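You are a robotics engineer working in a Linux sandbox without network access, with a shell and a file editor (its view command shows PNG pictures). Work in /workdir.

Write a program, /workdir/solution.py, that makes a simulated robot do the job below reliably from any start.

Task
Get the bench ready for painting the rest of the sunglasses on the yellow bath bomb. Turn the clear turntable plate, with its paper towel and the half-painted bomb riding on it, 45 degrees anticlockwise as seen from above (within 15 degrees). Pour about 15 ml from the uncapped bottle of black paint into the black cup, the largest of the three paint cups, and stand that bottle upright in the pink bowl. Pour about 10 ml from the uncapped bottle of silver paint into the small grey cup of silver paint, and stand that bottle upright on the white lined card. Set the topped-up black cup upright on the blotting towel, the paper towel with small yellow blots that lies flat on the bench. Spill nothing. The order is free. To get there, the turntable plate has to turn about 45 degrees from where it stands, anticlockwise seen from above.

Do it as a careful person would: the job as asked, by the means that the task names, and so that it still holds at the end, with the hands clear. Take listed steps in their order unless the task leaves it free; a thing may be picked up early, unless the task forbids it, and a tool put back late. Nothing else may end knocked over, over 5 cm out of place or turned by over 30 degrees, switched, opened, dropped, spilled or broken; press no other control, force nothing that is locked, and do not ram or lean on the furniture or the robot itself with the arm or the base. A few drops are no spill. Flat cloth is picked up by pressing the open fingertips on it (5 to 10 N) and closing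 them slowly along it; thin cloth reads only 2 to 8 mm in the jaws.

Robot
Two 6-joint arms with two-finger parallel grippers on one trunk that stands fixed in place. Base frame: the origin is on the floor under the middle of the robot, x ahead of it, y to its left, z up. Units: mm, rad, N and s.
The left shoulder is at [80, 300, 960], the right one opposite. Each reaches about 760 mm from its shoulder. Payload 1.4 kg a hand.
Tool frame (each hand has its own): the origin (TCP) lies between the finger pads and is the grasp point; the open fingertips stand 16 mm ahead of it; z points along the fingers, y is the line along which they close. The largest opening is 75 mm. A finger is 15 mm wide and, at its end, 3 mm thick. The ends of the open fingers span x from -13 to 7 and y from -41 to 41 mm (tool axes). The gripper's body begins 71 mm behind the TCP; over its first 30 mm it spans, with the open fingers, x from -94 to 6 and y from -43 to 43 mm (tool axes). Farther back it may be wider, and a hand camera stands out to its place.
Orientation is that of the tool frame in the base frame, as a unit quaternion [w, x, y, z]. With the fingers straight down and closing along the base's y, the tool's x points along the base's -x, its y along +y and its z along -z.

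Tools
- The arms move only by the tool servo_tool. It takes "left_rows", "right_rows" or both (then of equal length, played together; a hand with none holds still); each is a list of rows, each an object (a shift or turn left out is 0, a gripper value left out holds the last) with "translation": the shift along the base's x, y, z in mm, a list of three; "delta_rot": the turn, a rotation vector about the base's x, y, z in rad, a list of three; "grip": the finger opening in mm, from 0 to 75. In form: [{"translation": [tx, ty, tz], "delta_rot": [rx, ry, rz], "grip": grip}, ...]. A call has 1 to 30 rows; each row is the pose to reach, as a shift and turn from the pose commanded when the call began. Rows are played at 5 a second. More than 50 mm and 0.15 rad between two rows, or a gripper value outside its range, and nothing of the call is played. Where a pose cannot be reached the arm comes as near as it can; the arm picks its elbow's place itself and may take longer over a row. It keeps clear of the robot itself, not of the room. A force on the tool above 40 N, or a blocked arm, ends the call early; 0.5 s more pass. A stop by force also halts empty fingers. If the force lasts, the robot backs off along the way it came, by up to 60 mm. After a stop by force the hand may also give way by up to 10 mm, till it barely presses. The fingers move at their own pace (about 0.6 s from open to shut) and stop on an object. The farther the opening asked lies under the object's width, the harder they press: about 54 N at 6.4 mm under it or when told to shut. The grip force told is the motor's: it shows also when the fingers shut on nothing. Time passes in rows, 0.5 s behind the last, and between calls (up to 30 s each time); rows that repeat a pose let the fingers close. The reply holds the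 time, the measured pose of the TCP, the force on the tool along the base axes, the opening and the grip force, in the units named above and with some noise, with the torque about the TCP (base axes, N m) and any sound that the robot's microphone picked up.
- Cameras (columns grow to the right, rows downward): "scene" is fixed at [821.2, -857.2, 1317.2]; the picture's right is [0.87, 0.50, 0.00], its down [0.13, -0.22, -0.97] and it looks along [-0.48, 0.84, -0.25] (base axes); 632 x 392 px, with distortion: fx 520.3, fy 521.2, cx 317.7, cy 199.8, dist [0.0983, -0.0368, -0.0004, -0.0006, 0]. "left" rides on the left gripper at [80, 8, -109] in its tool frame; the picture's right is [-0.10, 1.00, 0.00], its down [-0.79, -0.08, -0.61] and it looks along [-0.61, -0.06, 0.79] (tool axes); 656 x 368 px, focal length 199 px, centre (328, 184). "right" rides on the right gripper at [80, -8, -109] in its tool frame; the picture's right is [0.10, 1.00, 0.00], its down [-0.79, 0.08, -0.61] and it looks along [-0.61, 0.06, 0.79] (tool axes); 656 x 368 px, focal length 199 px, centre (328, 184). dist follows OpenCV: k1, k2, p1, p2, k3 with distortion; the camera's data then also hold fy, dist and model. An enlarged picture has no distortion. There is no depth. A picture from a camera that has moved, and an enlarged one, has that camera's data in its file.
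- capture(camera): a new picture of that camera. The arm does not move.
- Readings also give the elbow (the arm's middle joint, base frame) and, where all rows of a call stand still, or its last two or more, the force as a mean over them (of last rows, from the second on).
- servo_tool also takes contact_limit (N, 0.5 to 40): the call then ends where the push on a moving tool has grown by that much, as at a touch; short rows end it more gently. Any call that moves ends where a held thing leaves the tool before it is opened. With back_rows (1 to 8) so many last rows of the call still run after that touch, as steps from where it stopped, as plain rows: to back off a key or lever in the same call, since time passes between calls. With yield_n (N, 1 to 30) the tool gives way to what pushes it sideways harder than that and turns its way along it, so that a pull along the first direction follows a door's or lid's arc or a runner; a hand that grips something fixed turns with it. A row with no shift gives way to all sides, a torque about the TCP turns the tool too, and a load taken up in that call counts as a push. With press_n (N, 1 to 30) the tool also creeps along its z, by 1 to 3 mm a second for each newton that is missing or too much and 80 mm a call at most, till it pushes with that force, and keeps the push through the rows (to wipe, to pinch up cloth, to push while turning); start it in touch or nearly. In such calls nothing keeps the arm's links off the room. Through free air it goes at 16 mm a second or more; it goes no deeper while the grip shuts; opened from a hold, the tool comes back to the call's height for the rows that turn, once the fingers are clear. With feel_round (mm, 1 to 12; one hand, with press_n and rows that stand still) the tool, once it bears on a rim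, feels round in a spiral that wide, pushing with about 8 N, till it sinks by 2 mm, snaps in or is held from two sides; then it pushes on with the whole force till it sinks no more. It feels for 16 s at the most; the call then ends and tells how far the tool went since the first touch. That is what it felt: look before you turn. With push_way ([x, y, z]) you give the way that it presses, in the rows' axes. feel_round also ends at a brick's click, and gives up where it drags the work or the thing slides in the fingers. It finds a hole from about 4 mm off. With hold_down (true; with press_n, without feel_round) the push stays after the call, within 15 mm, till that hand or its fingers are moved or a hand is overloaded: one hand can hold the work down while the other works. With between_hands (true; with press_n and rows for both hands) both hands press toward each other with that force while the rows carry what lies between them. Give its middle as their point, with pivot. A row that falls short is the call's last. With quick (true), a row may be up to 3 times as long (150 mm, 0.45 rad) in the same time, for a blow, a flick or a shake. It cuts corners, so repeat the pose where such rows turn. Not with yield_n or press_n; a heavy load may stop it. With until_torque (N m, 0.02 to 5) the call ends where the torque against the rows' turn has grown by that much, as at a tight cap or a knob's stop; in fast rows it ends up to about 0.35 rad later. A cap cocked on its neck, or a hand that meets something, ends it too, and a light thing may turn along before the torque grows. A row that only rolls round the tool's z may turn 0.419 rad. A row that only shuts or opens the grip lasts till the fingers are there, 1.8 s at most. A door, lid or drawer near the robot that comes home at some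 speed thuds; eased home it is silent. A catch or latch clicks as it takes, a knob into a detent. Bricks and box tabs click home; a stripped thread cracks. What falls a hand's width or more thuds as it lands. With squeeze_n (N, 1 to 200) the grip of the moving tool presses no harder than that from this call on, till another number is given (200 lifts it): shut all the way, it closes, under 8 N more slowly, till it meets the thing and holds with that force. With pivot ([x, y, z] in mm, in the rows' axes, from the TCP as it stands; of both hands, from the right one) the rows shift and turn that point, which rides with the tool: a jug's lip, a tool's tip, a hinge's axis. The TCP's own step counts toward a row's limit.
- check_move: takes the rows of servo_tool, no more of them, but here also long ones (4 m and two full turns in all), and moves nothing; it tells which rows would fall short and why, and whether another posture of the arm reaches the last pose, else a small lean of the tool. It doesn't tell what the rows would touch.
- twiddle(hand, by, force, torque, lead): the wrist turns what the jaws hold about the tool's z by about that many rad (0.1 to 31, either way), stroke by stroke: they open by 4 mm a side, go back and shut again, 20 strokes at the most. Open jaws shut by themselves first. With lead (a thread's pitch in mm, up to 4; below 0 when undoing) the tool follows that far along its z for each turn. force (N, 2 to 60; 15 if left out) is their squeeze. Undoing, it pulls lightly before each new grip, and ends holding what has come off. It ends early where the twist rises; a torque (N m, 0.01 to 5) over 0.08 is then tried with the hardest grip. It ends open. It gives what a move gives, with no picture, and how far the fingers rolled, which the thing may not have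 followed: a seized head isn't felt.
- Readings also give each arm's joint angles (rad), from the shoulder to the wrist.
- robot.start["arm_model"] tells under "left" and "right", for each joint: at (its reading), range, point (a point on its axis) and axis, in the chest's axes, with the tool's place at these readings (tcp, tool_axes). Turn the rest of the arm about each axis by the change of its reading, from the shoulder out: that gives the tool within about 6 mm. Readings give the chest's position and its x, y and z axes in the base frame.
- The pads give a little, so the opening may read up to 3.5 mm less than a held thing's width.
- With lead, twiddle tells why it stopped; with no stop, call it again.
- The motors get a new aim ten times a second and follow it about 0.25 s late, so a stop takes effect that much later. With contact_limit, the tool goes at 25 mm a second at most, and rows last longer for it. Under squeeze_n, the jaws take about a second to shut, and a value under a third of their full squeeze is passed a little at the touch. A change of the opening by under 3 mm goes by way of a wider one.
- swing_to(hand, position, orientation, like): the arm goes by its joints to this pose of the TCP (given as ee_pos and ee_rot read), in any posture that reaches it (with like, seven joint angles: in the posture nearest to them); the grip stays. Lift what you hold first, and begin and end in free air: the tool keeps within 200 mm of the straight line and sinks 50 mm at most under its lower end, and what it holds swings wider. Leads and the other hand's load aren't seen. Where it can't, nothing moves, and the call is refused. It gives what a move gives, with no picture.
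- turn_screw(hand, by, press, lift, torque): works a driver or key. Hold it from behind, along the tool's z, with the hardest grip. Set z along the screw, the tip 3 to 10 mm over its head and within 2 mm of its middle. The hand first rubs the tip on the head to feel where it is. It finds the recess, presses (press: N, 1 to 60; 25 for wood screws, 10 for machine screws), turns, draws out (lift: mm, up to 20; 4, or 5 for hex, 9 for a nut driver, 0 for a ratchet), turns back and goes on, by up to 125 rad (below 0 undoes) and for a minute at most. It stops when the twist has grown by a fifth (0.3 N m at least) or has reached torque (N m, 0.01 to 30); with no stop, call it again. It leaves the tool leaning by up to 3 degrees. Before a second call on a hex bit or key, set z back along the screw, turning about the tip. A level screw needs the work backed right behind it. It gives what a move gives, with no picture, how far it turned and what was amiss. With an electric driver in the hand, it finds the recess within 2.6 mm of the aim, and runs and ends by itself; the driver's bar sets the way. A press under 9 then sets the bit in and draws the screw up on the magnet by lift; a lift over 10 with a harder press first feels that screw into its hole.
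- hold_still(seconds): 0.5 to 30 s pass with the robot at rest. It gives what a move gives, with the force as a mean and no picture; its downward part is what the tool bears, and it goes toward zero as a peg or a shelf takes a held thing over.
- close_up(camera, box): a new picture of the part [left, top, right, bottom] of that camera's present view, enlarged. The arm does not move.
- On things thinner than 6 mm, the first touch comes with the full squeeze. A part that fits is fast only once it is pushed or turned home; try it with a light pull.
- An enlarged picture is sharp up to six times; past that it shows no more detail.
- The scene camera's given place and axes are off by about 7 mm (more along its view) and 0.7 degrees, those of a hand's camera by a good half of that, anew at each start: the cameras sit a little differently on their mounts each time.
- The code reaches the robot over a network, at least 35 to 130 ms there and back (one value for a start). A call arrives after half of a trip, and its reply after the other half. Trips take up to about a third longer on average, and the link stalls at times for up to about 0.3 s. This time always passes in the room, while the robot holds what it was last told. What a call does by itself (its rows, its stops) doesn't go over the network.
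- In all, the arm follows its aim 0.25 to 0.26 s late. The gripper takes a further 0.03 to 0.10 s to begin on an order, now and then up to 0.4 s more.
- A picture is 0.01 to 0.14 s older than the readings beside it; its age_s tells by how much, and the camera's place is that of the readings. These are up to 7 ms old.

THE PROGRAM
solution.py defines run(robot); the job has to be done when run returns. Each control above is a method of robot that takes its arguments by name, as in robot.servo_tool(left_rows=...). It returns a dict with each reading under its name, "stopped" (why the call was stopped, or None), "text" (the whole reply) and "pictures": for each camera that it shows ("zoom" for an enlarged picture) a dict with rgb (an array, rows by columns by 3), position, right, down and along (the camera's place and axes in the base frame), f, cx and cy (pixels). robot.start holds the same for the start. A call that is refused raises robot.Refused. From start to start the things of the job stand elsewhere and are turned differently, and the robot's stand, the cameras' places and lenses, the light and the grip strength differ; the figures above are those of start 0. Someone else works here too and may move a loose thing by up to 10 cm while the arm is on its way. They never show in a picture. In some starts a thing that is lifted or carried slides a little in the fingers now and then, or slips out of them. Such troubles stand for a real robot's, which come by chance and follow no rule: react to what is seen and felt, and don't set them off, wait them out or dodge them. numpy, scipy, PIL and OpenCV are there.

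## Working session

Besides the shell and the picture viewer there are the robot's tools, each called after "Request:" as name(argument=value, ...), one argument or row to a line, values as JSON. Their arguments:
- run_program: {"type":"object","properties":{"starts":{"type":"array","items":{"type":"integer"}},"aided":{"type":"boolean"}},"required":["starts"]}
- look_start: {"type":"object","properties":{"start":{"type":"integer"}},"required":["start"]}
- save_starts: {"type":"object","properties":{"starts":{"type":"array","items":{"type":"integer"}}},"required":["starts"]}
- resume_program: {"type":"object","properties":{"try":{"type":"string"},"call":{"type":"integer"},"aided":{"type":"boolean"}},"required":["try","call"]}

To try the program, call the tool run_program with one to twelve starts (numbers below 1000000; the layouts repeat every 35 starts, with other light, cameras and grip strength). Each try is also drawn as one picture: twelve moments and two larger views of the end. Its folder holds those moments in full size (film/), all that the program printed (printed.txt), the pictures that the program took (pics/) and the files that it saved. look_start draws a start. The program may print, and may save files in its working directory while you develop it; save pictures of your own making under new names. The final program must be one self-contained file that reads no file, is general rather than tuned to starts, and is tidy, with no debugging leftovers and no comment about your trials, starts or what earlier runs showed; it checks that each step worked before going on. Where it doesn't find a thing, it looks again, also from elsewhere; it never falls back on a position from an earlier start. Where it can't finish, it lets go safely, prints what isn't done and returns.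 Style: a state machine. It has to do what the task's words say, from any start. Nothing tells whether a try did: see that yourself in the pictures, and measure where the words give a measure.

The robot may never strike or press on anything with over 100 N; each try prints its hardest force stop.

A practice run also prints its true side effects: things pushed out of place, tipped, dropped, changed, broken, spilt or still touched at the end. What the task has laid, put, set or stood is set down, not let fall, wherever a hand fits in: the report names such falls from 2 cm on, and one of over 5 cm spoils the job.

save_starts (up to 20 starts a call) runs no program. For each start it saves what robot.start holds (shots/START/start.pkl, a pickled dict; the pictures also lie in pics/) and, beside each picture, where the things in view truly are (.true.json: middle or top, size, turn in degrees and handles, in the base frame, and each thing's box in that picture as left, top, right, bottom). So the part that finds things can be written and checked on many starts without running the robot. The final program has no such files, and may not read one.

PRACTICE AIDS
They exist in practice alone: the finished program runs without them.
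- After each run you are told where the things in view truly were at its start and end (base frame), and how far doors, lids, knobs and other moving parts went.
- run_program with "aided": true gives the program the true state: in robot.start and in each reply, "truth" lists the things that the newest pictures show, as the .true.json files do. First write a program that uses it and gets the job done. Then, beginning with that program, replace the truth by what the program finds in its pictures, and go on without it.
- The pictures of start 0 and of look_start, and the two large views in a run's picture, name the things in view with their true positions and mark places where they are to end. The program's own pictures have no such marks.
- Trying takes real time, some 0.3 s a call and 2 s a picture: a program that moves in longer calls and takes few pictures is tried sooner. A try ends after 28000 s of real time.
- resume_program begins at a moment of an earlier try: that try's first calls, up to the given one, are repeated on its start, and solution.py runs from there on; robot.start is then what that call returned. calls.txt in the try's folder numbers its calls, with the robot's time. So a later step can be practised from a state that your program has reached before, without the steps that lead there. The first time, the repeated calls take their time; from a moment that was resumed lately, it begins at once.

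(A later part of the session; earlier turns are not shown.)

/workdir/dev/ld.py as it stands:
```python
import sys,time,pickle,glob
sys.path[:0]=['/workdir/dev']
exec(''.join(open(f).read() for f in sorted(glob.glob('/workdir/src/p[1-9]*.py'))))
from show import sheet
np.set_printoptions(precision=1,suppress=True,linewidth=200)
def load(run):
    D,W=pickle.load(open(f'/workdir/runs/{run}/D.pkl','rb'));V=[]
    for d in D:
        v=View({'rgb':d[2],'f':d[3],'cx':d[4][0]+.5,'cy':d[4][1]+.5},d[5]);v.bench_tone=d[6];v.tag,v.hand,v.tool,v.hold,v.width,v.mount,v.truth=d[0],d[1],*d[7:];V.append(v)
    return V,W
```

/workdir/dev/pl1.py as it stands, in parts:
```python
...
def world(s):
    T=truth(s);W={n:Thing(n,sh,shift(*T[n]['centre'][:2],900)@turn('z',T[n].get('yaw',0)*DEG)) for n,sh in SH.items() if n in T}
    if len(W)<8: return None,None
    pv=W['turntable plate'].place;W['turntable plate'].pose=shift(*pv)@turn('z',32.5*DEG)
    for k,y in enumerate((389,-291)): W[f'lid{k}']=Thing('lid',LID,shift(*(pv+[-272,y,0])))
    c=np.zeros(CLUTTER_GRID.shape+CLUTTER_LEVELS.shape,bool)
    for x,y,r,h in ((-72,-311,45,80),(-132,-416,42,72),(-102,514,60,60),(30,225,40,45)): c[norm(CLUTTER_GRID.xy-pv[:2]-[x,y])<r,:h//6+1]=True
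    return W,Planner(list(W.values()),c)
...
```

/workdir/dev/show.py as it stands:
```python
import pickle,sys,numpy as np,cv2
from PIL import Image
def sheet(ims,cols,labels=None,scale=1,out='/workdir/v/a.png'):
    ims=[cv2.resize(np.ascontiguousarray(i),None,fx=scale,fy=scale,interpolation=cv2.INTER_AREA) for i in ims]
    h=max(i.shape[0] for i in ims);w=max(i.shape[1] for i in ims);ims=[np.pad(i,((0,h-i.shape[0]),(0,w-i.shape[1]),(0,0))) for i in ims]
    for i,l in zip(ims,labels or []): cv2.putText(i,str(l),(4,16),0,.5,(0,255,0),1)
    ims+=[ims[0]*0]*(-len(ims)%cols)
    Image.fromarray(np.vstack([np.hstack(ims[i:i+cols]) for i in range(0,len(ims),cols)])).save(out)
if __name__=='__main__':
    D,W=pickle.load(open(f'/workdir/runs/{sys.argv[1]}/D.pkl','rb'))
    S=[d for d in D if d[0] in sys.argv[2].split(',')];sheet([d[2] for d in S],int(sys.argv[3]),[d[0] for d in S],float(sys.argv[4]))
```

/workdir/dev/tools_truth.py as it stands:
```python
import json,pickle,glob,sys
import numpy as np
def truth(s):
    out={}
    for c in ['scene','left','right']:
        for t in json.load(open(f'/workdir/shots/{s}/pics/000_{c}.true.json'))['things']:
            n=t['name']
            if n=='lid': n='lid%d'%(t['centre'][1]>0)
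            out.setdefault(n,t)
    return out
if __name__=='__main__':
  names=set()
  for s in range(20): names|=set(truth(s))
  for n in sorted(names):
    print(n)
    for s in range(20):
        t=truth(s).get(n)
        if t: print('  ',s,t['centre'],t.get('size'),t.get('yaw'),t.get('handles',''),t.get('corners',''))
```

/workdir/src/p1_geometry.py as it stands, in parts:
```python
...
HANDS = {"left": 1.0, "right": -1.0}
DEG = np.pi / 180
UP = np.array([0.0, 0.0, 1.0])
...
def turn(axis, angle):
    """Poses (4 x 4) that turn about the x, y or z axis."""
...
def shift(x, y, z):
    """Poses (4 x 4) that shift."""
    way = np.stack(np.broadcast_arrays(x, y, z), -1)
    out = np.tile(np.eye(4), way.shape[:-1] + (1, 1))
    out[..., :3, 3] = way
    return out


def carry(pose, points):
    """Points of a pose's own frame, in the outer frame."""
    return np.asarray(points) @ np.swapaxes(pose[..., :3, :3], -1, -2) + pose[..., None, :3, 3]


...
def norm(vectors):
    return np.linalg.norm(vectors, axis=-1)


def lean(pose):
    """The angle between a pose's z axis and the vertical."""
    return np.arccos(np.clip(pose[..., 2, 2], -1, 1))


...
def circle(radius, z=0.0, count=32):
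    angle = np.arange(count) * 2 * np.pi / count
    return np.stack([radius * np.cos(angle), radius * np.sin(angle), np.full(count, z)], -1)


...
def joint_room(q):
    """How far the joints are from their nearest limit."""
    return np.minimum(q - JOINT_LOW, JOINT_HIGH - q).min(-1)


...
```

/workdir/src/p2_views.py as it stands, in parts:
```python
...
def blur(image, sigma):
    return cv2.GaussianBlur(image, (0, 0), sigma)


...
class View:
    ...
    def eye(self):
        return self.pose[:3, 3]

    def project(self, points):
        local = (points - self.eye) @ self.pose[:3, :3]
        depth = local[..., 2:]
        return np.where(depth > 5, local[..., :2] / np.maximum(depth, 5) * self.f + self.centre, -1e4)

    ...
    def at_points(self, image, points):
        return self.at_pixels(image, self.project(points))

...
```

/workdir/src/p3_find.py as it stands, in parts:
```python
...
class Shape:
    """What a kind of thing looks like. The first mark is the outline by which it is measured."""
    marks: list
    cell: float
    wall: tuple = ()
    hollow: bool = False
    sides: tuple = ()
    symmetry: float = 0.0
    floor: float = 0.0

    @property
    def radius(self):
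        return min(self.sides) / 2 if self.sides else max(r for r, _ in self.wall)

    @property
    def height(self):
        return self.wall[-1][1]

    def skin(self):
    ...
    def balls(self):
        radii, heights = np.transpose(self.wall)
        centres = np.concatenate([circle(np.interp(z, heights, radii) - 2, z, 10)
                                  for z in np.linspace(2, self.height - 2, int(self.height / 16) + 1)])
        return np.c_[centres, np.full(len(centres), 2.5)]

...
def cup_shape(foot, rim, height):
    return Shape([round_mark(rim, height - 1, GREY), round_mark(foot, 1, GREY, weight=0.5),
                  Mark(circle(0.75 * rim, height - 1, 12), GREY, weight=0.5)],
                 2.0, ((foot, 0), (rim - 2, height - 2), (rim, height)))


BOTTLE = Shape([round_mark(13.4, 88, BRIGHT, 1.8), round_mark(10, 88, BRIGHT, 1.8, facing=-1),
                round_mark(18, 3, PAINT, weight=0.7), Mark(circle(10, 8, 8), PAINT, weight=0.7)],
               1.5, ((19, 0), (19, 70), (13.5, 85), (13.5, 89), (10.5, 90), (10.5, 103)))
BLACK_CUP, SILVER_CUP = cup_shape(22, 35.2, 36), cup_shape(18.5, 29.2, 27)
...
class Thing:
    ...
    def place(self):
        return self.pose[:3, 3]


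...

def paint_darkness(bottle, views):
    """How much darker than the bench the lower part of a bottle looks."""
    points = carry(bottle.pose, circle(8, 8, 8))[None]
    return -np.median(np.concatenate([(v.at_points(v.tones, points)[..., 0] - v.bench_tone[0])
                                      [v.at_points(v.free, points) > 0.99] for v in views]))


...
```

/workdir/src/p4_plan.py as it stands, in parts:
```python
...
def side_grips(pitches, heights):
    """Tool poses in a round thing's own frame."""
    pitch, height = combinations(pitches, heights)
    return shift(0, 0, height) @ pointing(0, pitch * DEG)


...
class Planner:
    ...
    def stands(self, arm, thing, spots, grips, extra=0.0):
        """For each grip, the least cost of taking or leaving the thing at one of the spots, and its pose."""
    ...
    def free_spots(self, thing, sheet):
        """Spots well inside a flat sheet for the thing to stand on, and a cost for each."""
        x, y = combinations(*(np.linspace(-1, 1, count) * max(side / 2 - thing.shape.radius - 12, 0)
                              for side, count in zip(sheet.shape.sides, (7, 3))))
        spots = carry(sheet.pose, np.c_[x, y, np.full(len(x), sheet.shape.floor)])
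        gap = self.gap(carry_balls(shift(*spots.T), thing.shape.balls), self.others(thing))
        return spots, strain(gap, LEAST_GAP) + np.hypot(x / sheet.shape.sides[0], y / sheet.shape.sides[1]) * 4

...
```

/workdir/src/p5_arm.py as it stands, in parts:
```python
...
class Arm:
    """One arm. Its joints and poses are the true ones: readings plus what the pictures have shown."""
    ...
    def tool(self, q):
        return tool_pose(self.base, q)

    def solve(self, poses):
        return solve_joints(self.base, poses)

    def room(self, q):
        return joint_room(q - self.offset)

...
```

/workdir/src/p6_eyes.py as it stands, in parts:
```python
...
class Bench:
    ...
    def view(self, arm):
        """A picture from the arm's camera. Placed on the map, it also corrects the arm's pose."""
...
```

```bash
cd /workdir/dev; cat > pl3.py <<'EOF'
from pl1 import *
arms=[Arm(R,h) for h in HANDS]
for s in (0,3,10,28):
    W,P=world(s);print(s,{n[:12]:t.place[:2] for n,t in W.items()})
    for b,d,z in (('black paint bottle','pink weighing bowl',7),('silver paint bottle','batch card',2)): W[b].pose=shift(0,0,z)@W[d].pose
    cup=W['black paint cup'];sp,ex=P.free_spots(cup,W['blotting paper towel']);print(ex)
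    ps=[28,31,34,37,40,45,52,60];G=side_grips(ps,[34])@shift(0,0,-7)
    for a in arms:
        c1,_=P.stands(a,cup,[cup.place],G);c2,p=P.stands(a,cup,sp,G,ex);print(a.hand,c1,c2)
a=arms[0]
for g,p in zip(G,ps):
    r=np.arange(500,760,2.);q=a.solve(shift(60+r,300,901)@g);b=a.balls(q[0],75);print(p,r[joint_room(q)>.05].max(),r[joint_room(q)>.0].max(),r[a.room(a.solve(shift(60+r,300,1031)@g))>.05].max(initial=0),'cam',b[-1,2]-919)
EOF
python3 pl3.py
```

```text
0 {'turntable pl': array([772., -29.]), 'black paint ': array([445.,  93.]), 'silver paint': array([490., -26.]), 'pink weighin': array([381., 242.]), 'batch card': array([ 371., -124.]), 'blotting pap': array([719., 149.]), 'lid0': array([500., 360.]), 'lid1': array([ 500., -320.])}
[1.7 1.4 1.6 1.5 1.  1.3 1.5 0.7 1.2 2.  0.6 1.9 3.8 inf inf inf inf inf inf inf inf]
left [inf inf 1.2 0.7 0.6 0.6 0.8 1. ] [inf inf 2.8 3.1 inf inf inf inf]
right [inf inf 1.2 0.8 0.7 0.9 inf inf] [inf inf inf inf inf inf inf inf]
3 {'turntable pl': array([772.,  71.]), 'black paint ': array([539., 267.]), 'silver paint': array([473.,  79.]), 'pink weighin': array([402., 278.]), 'batch card': array([ 488., -120.]), 'blotting pap': array([719., 249.]), 'lid0': array([500., 460.]), 'lid1': array([ 500., -220.])}
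[1.7 1.4 1.6 1.5 1.  1.3 1.5 0.7 1.2 2.  0.6 1.8 3.8 3.8 inf inf inf inf inf inf inf]
left [inf inf 3.8 3.3 3.  3.  1.8 2.7] [inf inf 2.6 2.8 inf inf inf inf]
right [inf inf inf inf inf inf inf inf] [inf inf inf inf inf inf inf inf]
10 {'turntable pl': array([822.,  21.]), 'black paint ': array([563., 209.]), 'silver paint': array([425.,  25.]), 'pink weighin': array([407., 233.]), 'batch card': array([ 481., -114.]), 'blotting pap': array([769., 199.]), 'lid0': array([550., 410.]), 'lid1': array([ 550., -270.])}
[1.7 1.4 1.6 1.5 1.  1.3 1.5 0.7 1.2 2.  0.6 1.7 3.8 4.1 inf inf inf inf inf inf inf]
left [inf inf 1.3 1.3 1.4 1.2 1.9 inf] [inf inf inf inf inf inf inf inf]
right [inf inf inf inf inf inf inf inf] [inf inf inf inf inf inf inf inf]
28 {'turntable pl': array([822.,  21.]), 'black paint ': array([501., 113.]), 'silver paint': array([441.,   5.]), 'pink weighin': array([405., 280.]), 'batch card': array([ 402., -108.]), 'blotting pap': array([769., 199.]), 'lid0': array([550., 410.]), 'lid1': array([ 550., -270.])}
[1.7 1.4 1.6 1.5 1.  1.3 1.5 0.7 1.2 2.  0.6 1.7 3.8 4.1 inf inf inf inf inf inf inf]
left [inf inf 1.1 0.7 0.6 0.6 0.7 1.3] [inf inf inf inf inf inf inf inf]
right [inf inf 1.5 1.8 inf inf inf inf] [inf inf inf inf inf inf inf inf]
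28 712.0 714.0 658.0 cam -1.7200736523714113
31 700.0 702.0 644.0 cam 6.273964297554244
34 688.0 690.0 628.0 cam 14.29466063529253
37 676.0 678.0 612.0 cam 22.3200311896926
40 664.0 666.0 596.0 cam 30.328078977901328
45 642.0 644.0 570.0 cam 43.57676124096497
52 610.0 610.0 530.0 cam 61.75002580308876
60 570.0 572.0 0.0 cam 81.66897294937507
```

```bash
cd /workdir; python3 - <<'EOF'
p='/workdir/src/p3_find.py';s=open(p).read()
s=s.replace('''def paint_darkness(''','''def side_edges(shape, eye):
    """Points and normals of the edges that a round thing shows to an eye beside it, in its own frame."""
    radii, heights = np.transpose(shape.wall)
    z = np.linspace(3, shape.height - 3, 22)
    r = np.interp(z, heights, radii)
    flare = np.clip(np.gradient(r, z), -1, 1)
    rows = [(side * np.arccos(r / norm(eye[:2])), r, z, 1, -flare) for side in (1, -1)]
    rows += [(np.linspace(-1.2, 1.2, 13) + behind * np.pi, radius, height, 0, 1) for radius, height, behind in shape.arcs]
    angle, r, z, out, up = np.concatenate([np.broadcast_arrays(*row) for row in rows], 1)
    angle = angle + np.arctan2(eye[1], eye[0])
    normals = np.c_[out * np.cos(angle), out * np.sin(angle), up]
    return np.c_[r * np.cos(angle), r * np.sin(angle), z], normals / norm(normals)[:, None]


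def fit_in_hand(shape, view, tool, hold):
    """The pose in the tool of a thing that may have slid along the fingers, and how well it fits (0 to 1)."""
    points, normals = side_edges(shape, (np.linalg.inv(tool @ hold) @ view.pose)[:3, 3])
    tones = blur(view.tones * np.float32([1, 2, 2]), 0.7)
    chance = np.random.default_rng(0)

    def slid(steps):
        x, z, pitch, y, roll = steps.T
        return turn("y", pitch * DEG) @ hold @ shift(x, y, z) @ turn("x", roll * DEG)

    best = np.zeros((1, 5))
    for scale, gap, kept in ((1, 2.0, 60), (0.4, 1.4, 30), (0.2, 1.0, 20), (0.1, 0.7, 10), (0.05, 0.6, 10)):
        spread = np.maximum(scale * np.array([5, 9, 6, 0.5, 0.4]), [0, 0, 0, 0.15, 0.1])
        steps = np.r_[best, best[chance.integers(len(best), size=3000)] + chance.normal(size=(3000, 5)) * spread]
        inner, outer = (view.at_points(tones, carry(tool @ slid(steps), points + side * gap * normals))
                        for side in (-1, 1))
        fit = np.tanh(norm(inner - outer) / 0.3).mean(1)
        best = steps[np.argsort(-fit)[:kept]]
    return slid(np.median(best, 0)), fit.max()


def paint_darkness(''')
s=s.replace("    floor: float = 0.0\n","    floor: float = 0.0\n    arcs: tuple = ()\n")
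s=s.replace("(10.5, 90), (10.5, 103)))","(10.5, 90), (10.5, 103)),\n               arcs=((18.3, 0.3, False), (13, 89, False), (12, 86.6, False), (13, 86.8, True)))")
s=s.replace("2.0, ((foot, 0), (rim - 2, height - 2), (rim, height)))","2.0, ((foot, 0), (rim - 2, height - 2), (rim, height)), arcs=((foot, 0, False), (rim, height, False)))")
open(p,'w').write(s)
EOF
cat > dev/h1.py <<'EOF'
exec(open('/workdir/dev/ld.py').read())
V,W=load(sys.argv[1]);ims=[];rng=np.random.default_rng(1)
for v in V:
    if v.tag not in('closedz','overz','ownbackz','abovez'): continue
    for k in range(3):
        h0=v.hold if k==0 else turn('y',rng.uniform(-10,10)*DEG)@v.hold@shift(rng.uniform(-4,4),0,rng.uniform(-14,14))
        t0=time.time();h,f=fit_in_hand(BOTTLE,v,v.tool,h0);d=np.linalg.inv(v.hold)@h
        print(v.tag,'%.2f'%f,d[:3,3],carry(d,[[0,0,103]])[0]-[0,0,103],'%.1fs'%(time.time()-t0))
    im=v.rgb.copy();P,N=side_edges(BOTTLE,(np.linalg.inv(v.tool@h)@v.pose)[:3,3])
    im=cv2.resize(im,None,fx=2,fy=2)
    for x,y in v.project(carry(v.tool@h,P))*2+.5: cv2.circle(im,(round(x),round(y)),1,(255,0,0),-1)
    ims.append(im[:,470:850])
sheet(ims[::2],4)
EOF
python3 dev/h1.py 006_start0
```

```text
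closedz 0.81 [ 4.5 -0.   1.7] [-0.8 -0.4  1.5] 0.2s
closedz 0.81 [ 4.5 -0.1  1.7] [-0.7 -0.3  1.6] 0.2s
closedz 0.81 [ 4.4 -0.2  1.7] [-0.8 -0.2  1.6] 0.2s
overz 0.81 [ 3.2 -0.6  1.7] [-0.2 -0.2  1.7] 0.2s
overz 0.81 [ 3.2 -0.5  1.7] [-0.4 -0.2  1.6] 0.2s
overz 0.81 [ 3.  -0.7  1.8] [-0.1 -0.1  1.7] 0.2s
ownbackz 0.81 [ 2.7 -0.2  1.8] [ 0.1 -0.3  1.8] 0.2s
ownbackz 0.81 [ 2.9 -0.3  1.8] [ 0.  -0.4  1.8] 0.2s
ownbackz 0.81 [ 2.6 -0.3  1.9] [ 0.3 -0.4  1.8] 0.2s
abovez 0.81 [6.4 0.1 2.7] [ 2.6 -0.2  2.6] 0.2s
abovez 0.81 [6.3 0.2 2.7] [ 2.9 -0.3  2.6] 0.2s
abovez 0.81 [5.5 0.3 2.8] [ 3.5 -0.3  2.8] 0.2s
closedz 0.78 [4.6 0.6 2.8] [-0.3  0.   2.7] 0.2s
closedz 0.78 [3.8 0.5 3. ] [0.2 0.1 2.9] 0.2s
closedz 0.78 [3.9 0.4 3. ] [0.2 0.2 2.9] 0.2s
overz 0.74 [2.1 0.6 3.3] [2.7 0.3 3.3] 0.2s
overz 0.74 [2.2 0.6 3.3] [2.7 0.4 3.3] 0.2s
overz 0.74 [1.9 0.5 3.4] [2.8 0.4 3.4] 0.2s
ownbackz 0.76 [2.5 0.7 3.2] [2.3 0.3 3.2] 0.2s
ownbackz 0.76 [2.4 0.6 3.2] [2.3 0.3 3.2] 0.2s
ownbackz 0.76 [2.7 0.6 3.2] [2.1 0.3 3.1] 0.2s
abovez 0.73 [3.  0.7 3.2] [1.6 0.1 3.2] 0.2s
abovez 0.73 [3.2 0.7 3.3] [1.5 0.1 3.2] 0.2s
abovez 0.73 [3.7 0.8 3.2] [1.  0.1 3.2] 0.2s
```

View /workdir/v/a.png

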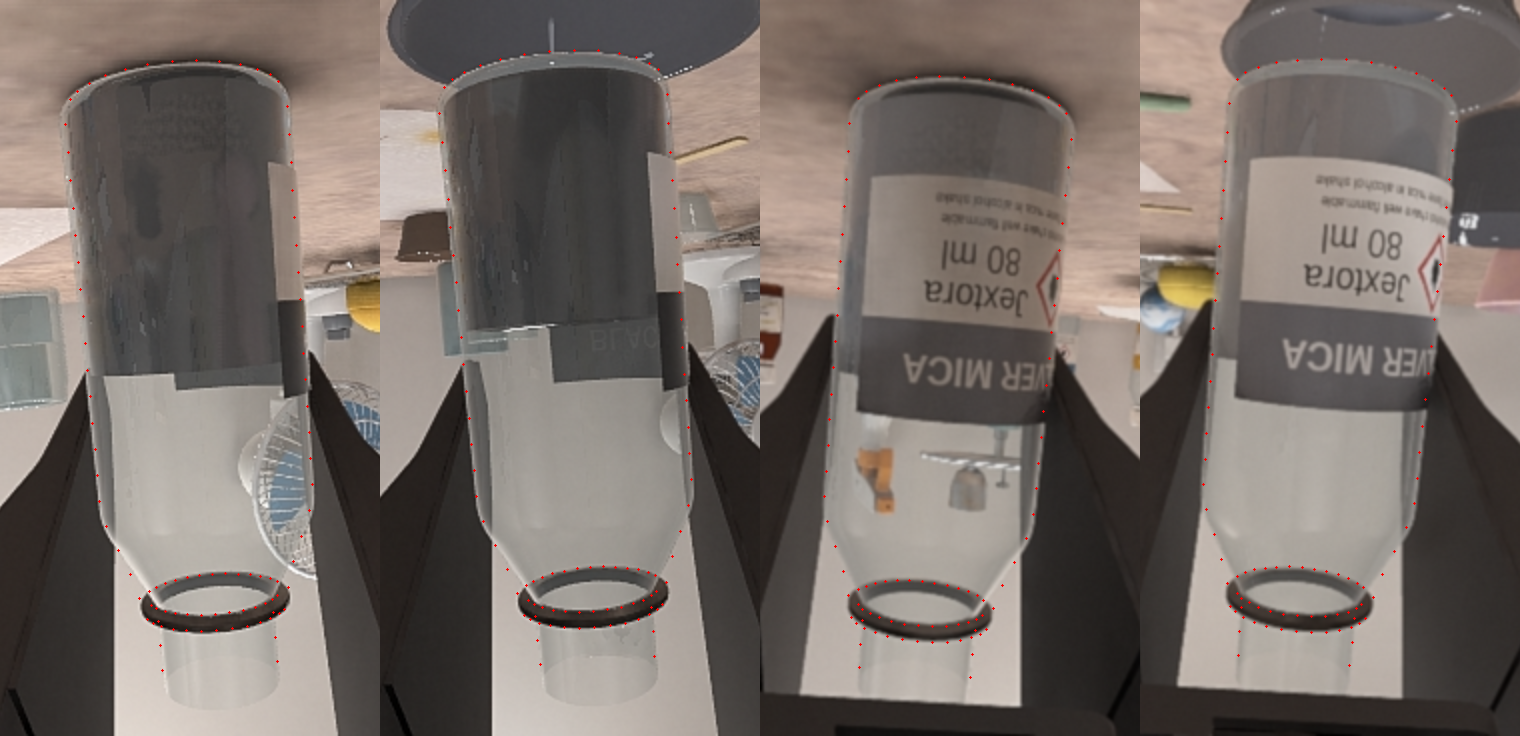

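```bash
cd /workdir; python3 - <<'EOF'
exec(open('/workdir/dev/ld.py').read())
V,W=load('006_start0');ims=[]
for v in V:
    if v.tag!='closedz': continue
    n='black bottle' if v.hand=='left' else 'silver bottle';c=W[n][:3,3].copy();e=(v.tool@v.hold);print(e[:3,3]-c,lean(e)/DEG,v.eye-c,v.f)
    d=c-v.eye;d[2]=0;d/=norm(d);t=np.cross(d,UP)
    z,r=np.meshgrid(np.arange(110,-10,-.125),np.arange(-25,25,.125),indexing='ij')
    im=np.ascontiguousarray(v.at_points(v.rgb,c+r[...,None]*t+z[...,None]*UP))
    for zz in range(0,111,10):
        for rr in range(-20,21,10): cv2.circle(im,(int((rr+25)*8),int((110-zz)*8)),1,(255,0,0),-1)
    ims.append(im);g=im.mean(-1)
    for zz in (5,12,30,55,66,72,76,80,84,87,88,89,95):
        p=np.abs(ndimage.gaussian_filter1d(g[int((110-zz)*8)-3],2,order=1));pk=[i for i in range(1,399) if p[i]>p[i-1] and p[i]>=p[i+1] and p[i]>1.3];print(zz,np.array(pk)/8-25)
sheet(ims,2)
EOF
```

```text
[-0.   0.4 -1.8] 0.1716669129056141 [-117.2  -60.5   38.3] 377.0
5 [-19.9 -19.4 -18.8 -18.1  -8.6  -5.   -4.2  15.4  16.2  17.9]
12 [-19.5 -18.2 -16.4 -15.1  -8.   -5.6  12.2  13.   13.6  16.5  17.1  18.   19.4]
30 [-24.5 -23.6 -21.  -19.4 -18.1 -15.1   0.    3.    7.5  13.   16.1  18.1  19.2  22.4]
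55 [-19.6 -18.8 -17.5 -16.8 -16.  -13.2 -12.6  15.5  18.4  19.1  20.1]
66 [-22.6 -19.5 -18.5 -17.8 -16.6 -16.  -15.  -12.2 -11.1 -10.5  -9.9  -9.1  -8.2  -6.8  -5.9  13.   13.8  16.1  17.5  18.5  19.1  24.1]
72 [-24.1 -19.1 -18.5 -17.9 -16.5 -15.5 -13.6 -12.6 -12.  -11.2 -10.5  -9.2  -8.5  16.6  18.   18.6]
76 [-18.2 -17.6 -17.1 -16.5 -15.9 -14.9 -11.4 -10.2  -9.5  16.   17. ]
80 [-18.8 -17.2 -16.6 -15.8 -15.1 -14.1 -13.2 -12.5 -11.5  13.6  14.6  17.5]
84 [-18.9 -17.4 -16.2 -13.1 -10.5  -8.6   8.5  10.4  11.4  12.4  17.9]
87 [-19.  -18.4 -13.8 -12.1 -11.4 -10.5  -9.4   8.9   9.9  10.9  11.8  12.4  13.2  18.2]
88 [-19.1 -14.6 -13.9 -13.1 -10.5  -9.6   9.   10.2  12.5  13.4  18.4]
89 [-19.2 -13.6 -12.5  -8.9  -7.9   6.5   7.9  12.2  13.1  18.4]
95 [-19.6 -10.8   9.8  19. ]
[-1.1  0.1 -2.8] 0.13030352085341254 [-123.9   11.4   38.3] 348.4
5 [-19.5 -18.1  16.5]
12 [-19.8 -18.4  14.4  17.6  19. ]
30 [-19.8 -19.1 -18.4 -17.6 -16.9 -13.1 -12.5 -12.  -11.4 -10.4  -9.6  -8.5  -7.5  -6.2  -5.5  -4.9  -4.1  -2.6  -1.9  -1.2  -0.5   1.    2.6   3.4  14.4  17.9  18.8]
55 [-19.8 -18.9 -17.5 -15.9 -13.  -11.2   8.1  17.8  19.1  21.6]
66 [-19.9 -18.9 -16.8 -10.5  -8.2  -6.8  -3.9   6.6   9.1  10.2  13.9  17.1  19.1  24. ]
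72 [-19.4 -18.4 -17.4  18.9]
76 [-17.9 -16.6  16.9  19. ]
80 [-18.4 -15.4 -14.4  14.4  19.4]
84 [-18.8 -13.1 -12.1 -11.1  -9.    8.1  10.4  12.4  19.6]
87 [-19.  -13.6 -11.6 -10.5  -9.5   9.1  10.1  11.   13.1  19.9]
88 [-19.1 -13.8 -11.  -10.   10.2  13.1  20. ]
89 [-19.2 -13.6 -12.5 -10.2  -8.6   8.    9.   12.   13.1  20. ]
95 [-19.9 -10.4   7.8  10.4  20.4]
```

View /workdir/v/a.png

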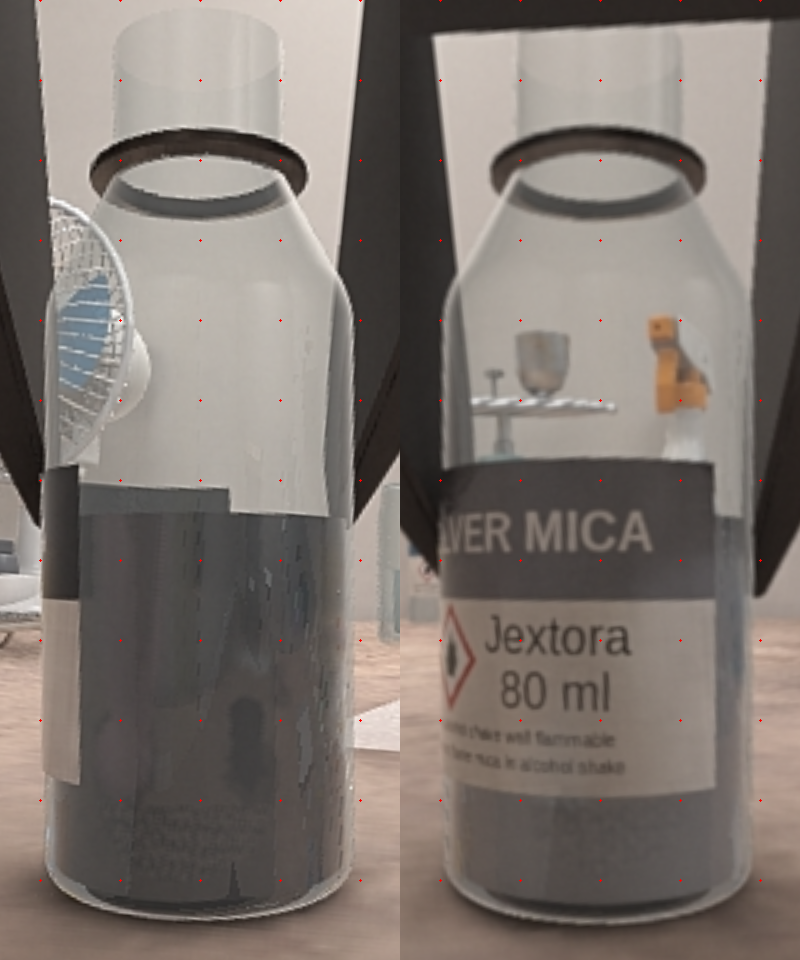

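```bash
cd /workdir; python3 - <<'EOF'
p='/workdir/src/p3_find.py';s=open(p).read()
s=s.replace("((19, 0), (19, 70), (13.5, 85), (13.5, 89), (10.5, 90), (10.5, 103)),\n               arcs=((18.3, 0.3, False), (13, 89, False), (12, 86.6, False), (13, 86.8, True)))",
"((18.5, 0), (19.1, 72), (10.5, 87), (13.4, 87.3), (13.4, 89.3), (10.3, 89.5), (10.3, 103)),\n               arcs=((18.7, 0.3, False), (13.4, 89.3, False), (13.4, 87.3, True),\n                     (10.3, 87.3, False), (10.3, 87.3, True)))")
s=s.replace("(0.2, 1.0, 20), (0.1, 0.7, 10), (0.05, 0.6, 10)","(0.2, 1.0, 20), (0.1, 0.8, 10), (0.05, 0.8, 10)")
open(p,'w').write(s)
EOF
python3 dev/h1.py 006_start0
```

```text
closedz 0.85 [1.7 0.3 1. ] [-0.3  0.1  1. ] 0.2s
closedz 0.85 [1.4 0.3 1. ] [-0.1  0.2  1. ] 0.2s
closedz 0.85 [1.5 0.3 1. ] [0.1 0.1 1. ] 0.2s
overz 0.84 [2.  0.2 1.7] [ 1.3 -0.2  1.7] 0.2s
overz 0.84 [ 1.8 -0.5  1.8] [ 1.4 -0.5  1.8] 0.2s
overz 0.84 [2.7 0.1 1.6] [ 1.1 -0.2  1.6] 0.2s
ownbackz 0.83 [ 1.2 -0.4  1.9] [ 1.9 -0.6  1.9] 0.2s
ownbackz 0.83 [ 1.4 -0.5  1.8] [ 1.8 -0.5  1.8] 0.2s
ownbackz 0.83 [ 1.3 -0.5  1.8] [ 1.8 -0.2  1.8] 0.2s
abovez 0.84 [ 0.6 -0.3  3.1] [ 5.6 -0.5  3. ] 0.2s
abovez 0.84 [ 1.3 -0.8  3.2] [ 5.9 -0.3  3.1] 0.2s
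abovez 0.84 [ 0.4 -0.3  3.1] [ 5.4 -0.5  2.9] 0.2s
closedz 0.82 [5.3 0.8 3. ] [-0.4  0.   2.8] 0.2s
closedz 0.81 [2.7 0.4 3.1] [2.8 0.5 3.1] 0.2s
closedz 0.81 [2.6 0.4 3.1] [2.8 0.4 3.1] 0.2s
overz 0.77 [1.3 0.7 3.4] [4.  0.3 3.4] 0.2s
overz 0.77 [1.3 0.7 3.6] [4.4 0.4 3.5] 0.2s
overz 0.77 [1.  0.6 3.6] [4.4 0.4 3.5] 0.2s
ownbackz 0.78 [1.2 0.8 3.4] [3.8 0.3 3.3] 0.2s
ownbackz 0.78 [1.3 0.7 3.4] [3.9 0.3 3.4] 0.2s
ownbackz 0.78 [1.  0.6 3.4] [4.  0.3 3.4] 0.2s
abovez 0.76 [1.9 0.6 3.5] [4.1 0.4 3.5] 0.2s
abovez 0.76 [1.6 0.6 3.6] [4.4 0.5 3.6] 0.2s
abovez 0.76 [1.6 0.6 3.6] [4.3 0.4 3.5] 0.2s
```

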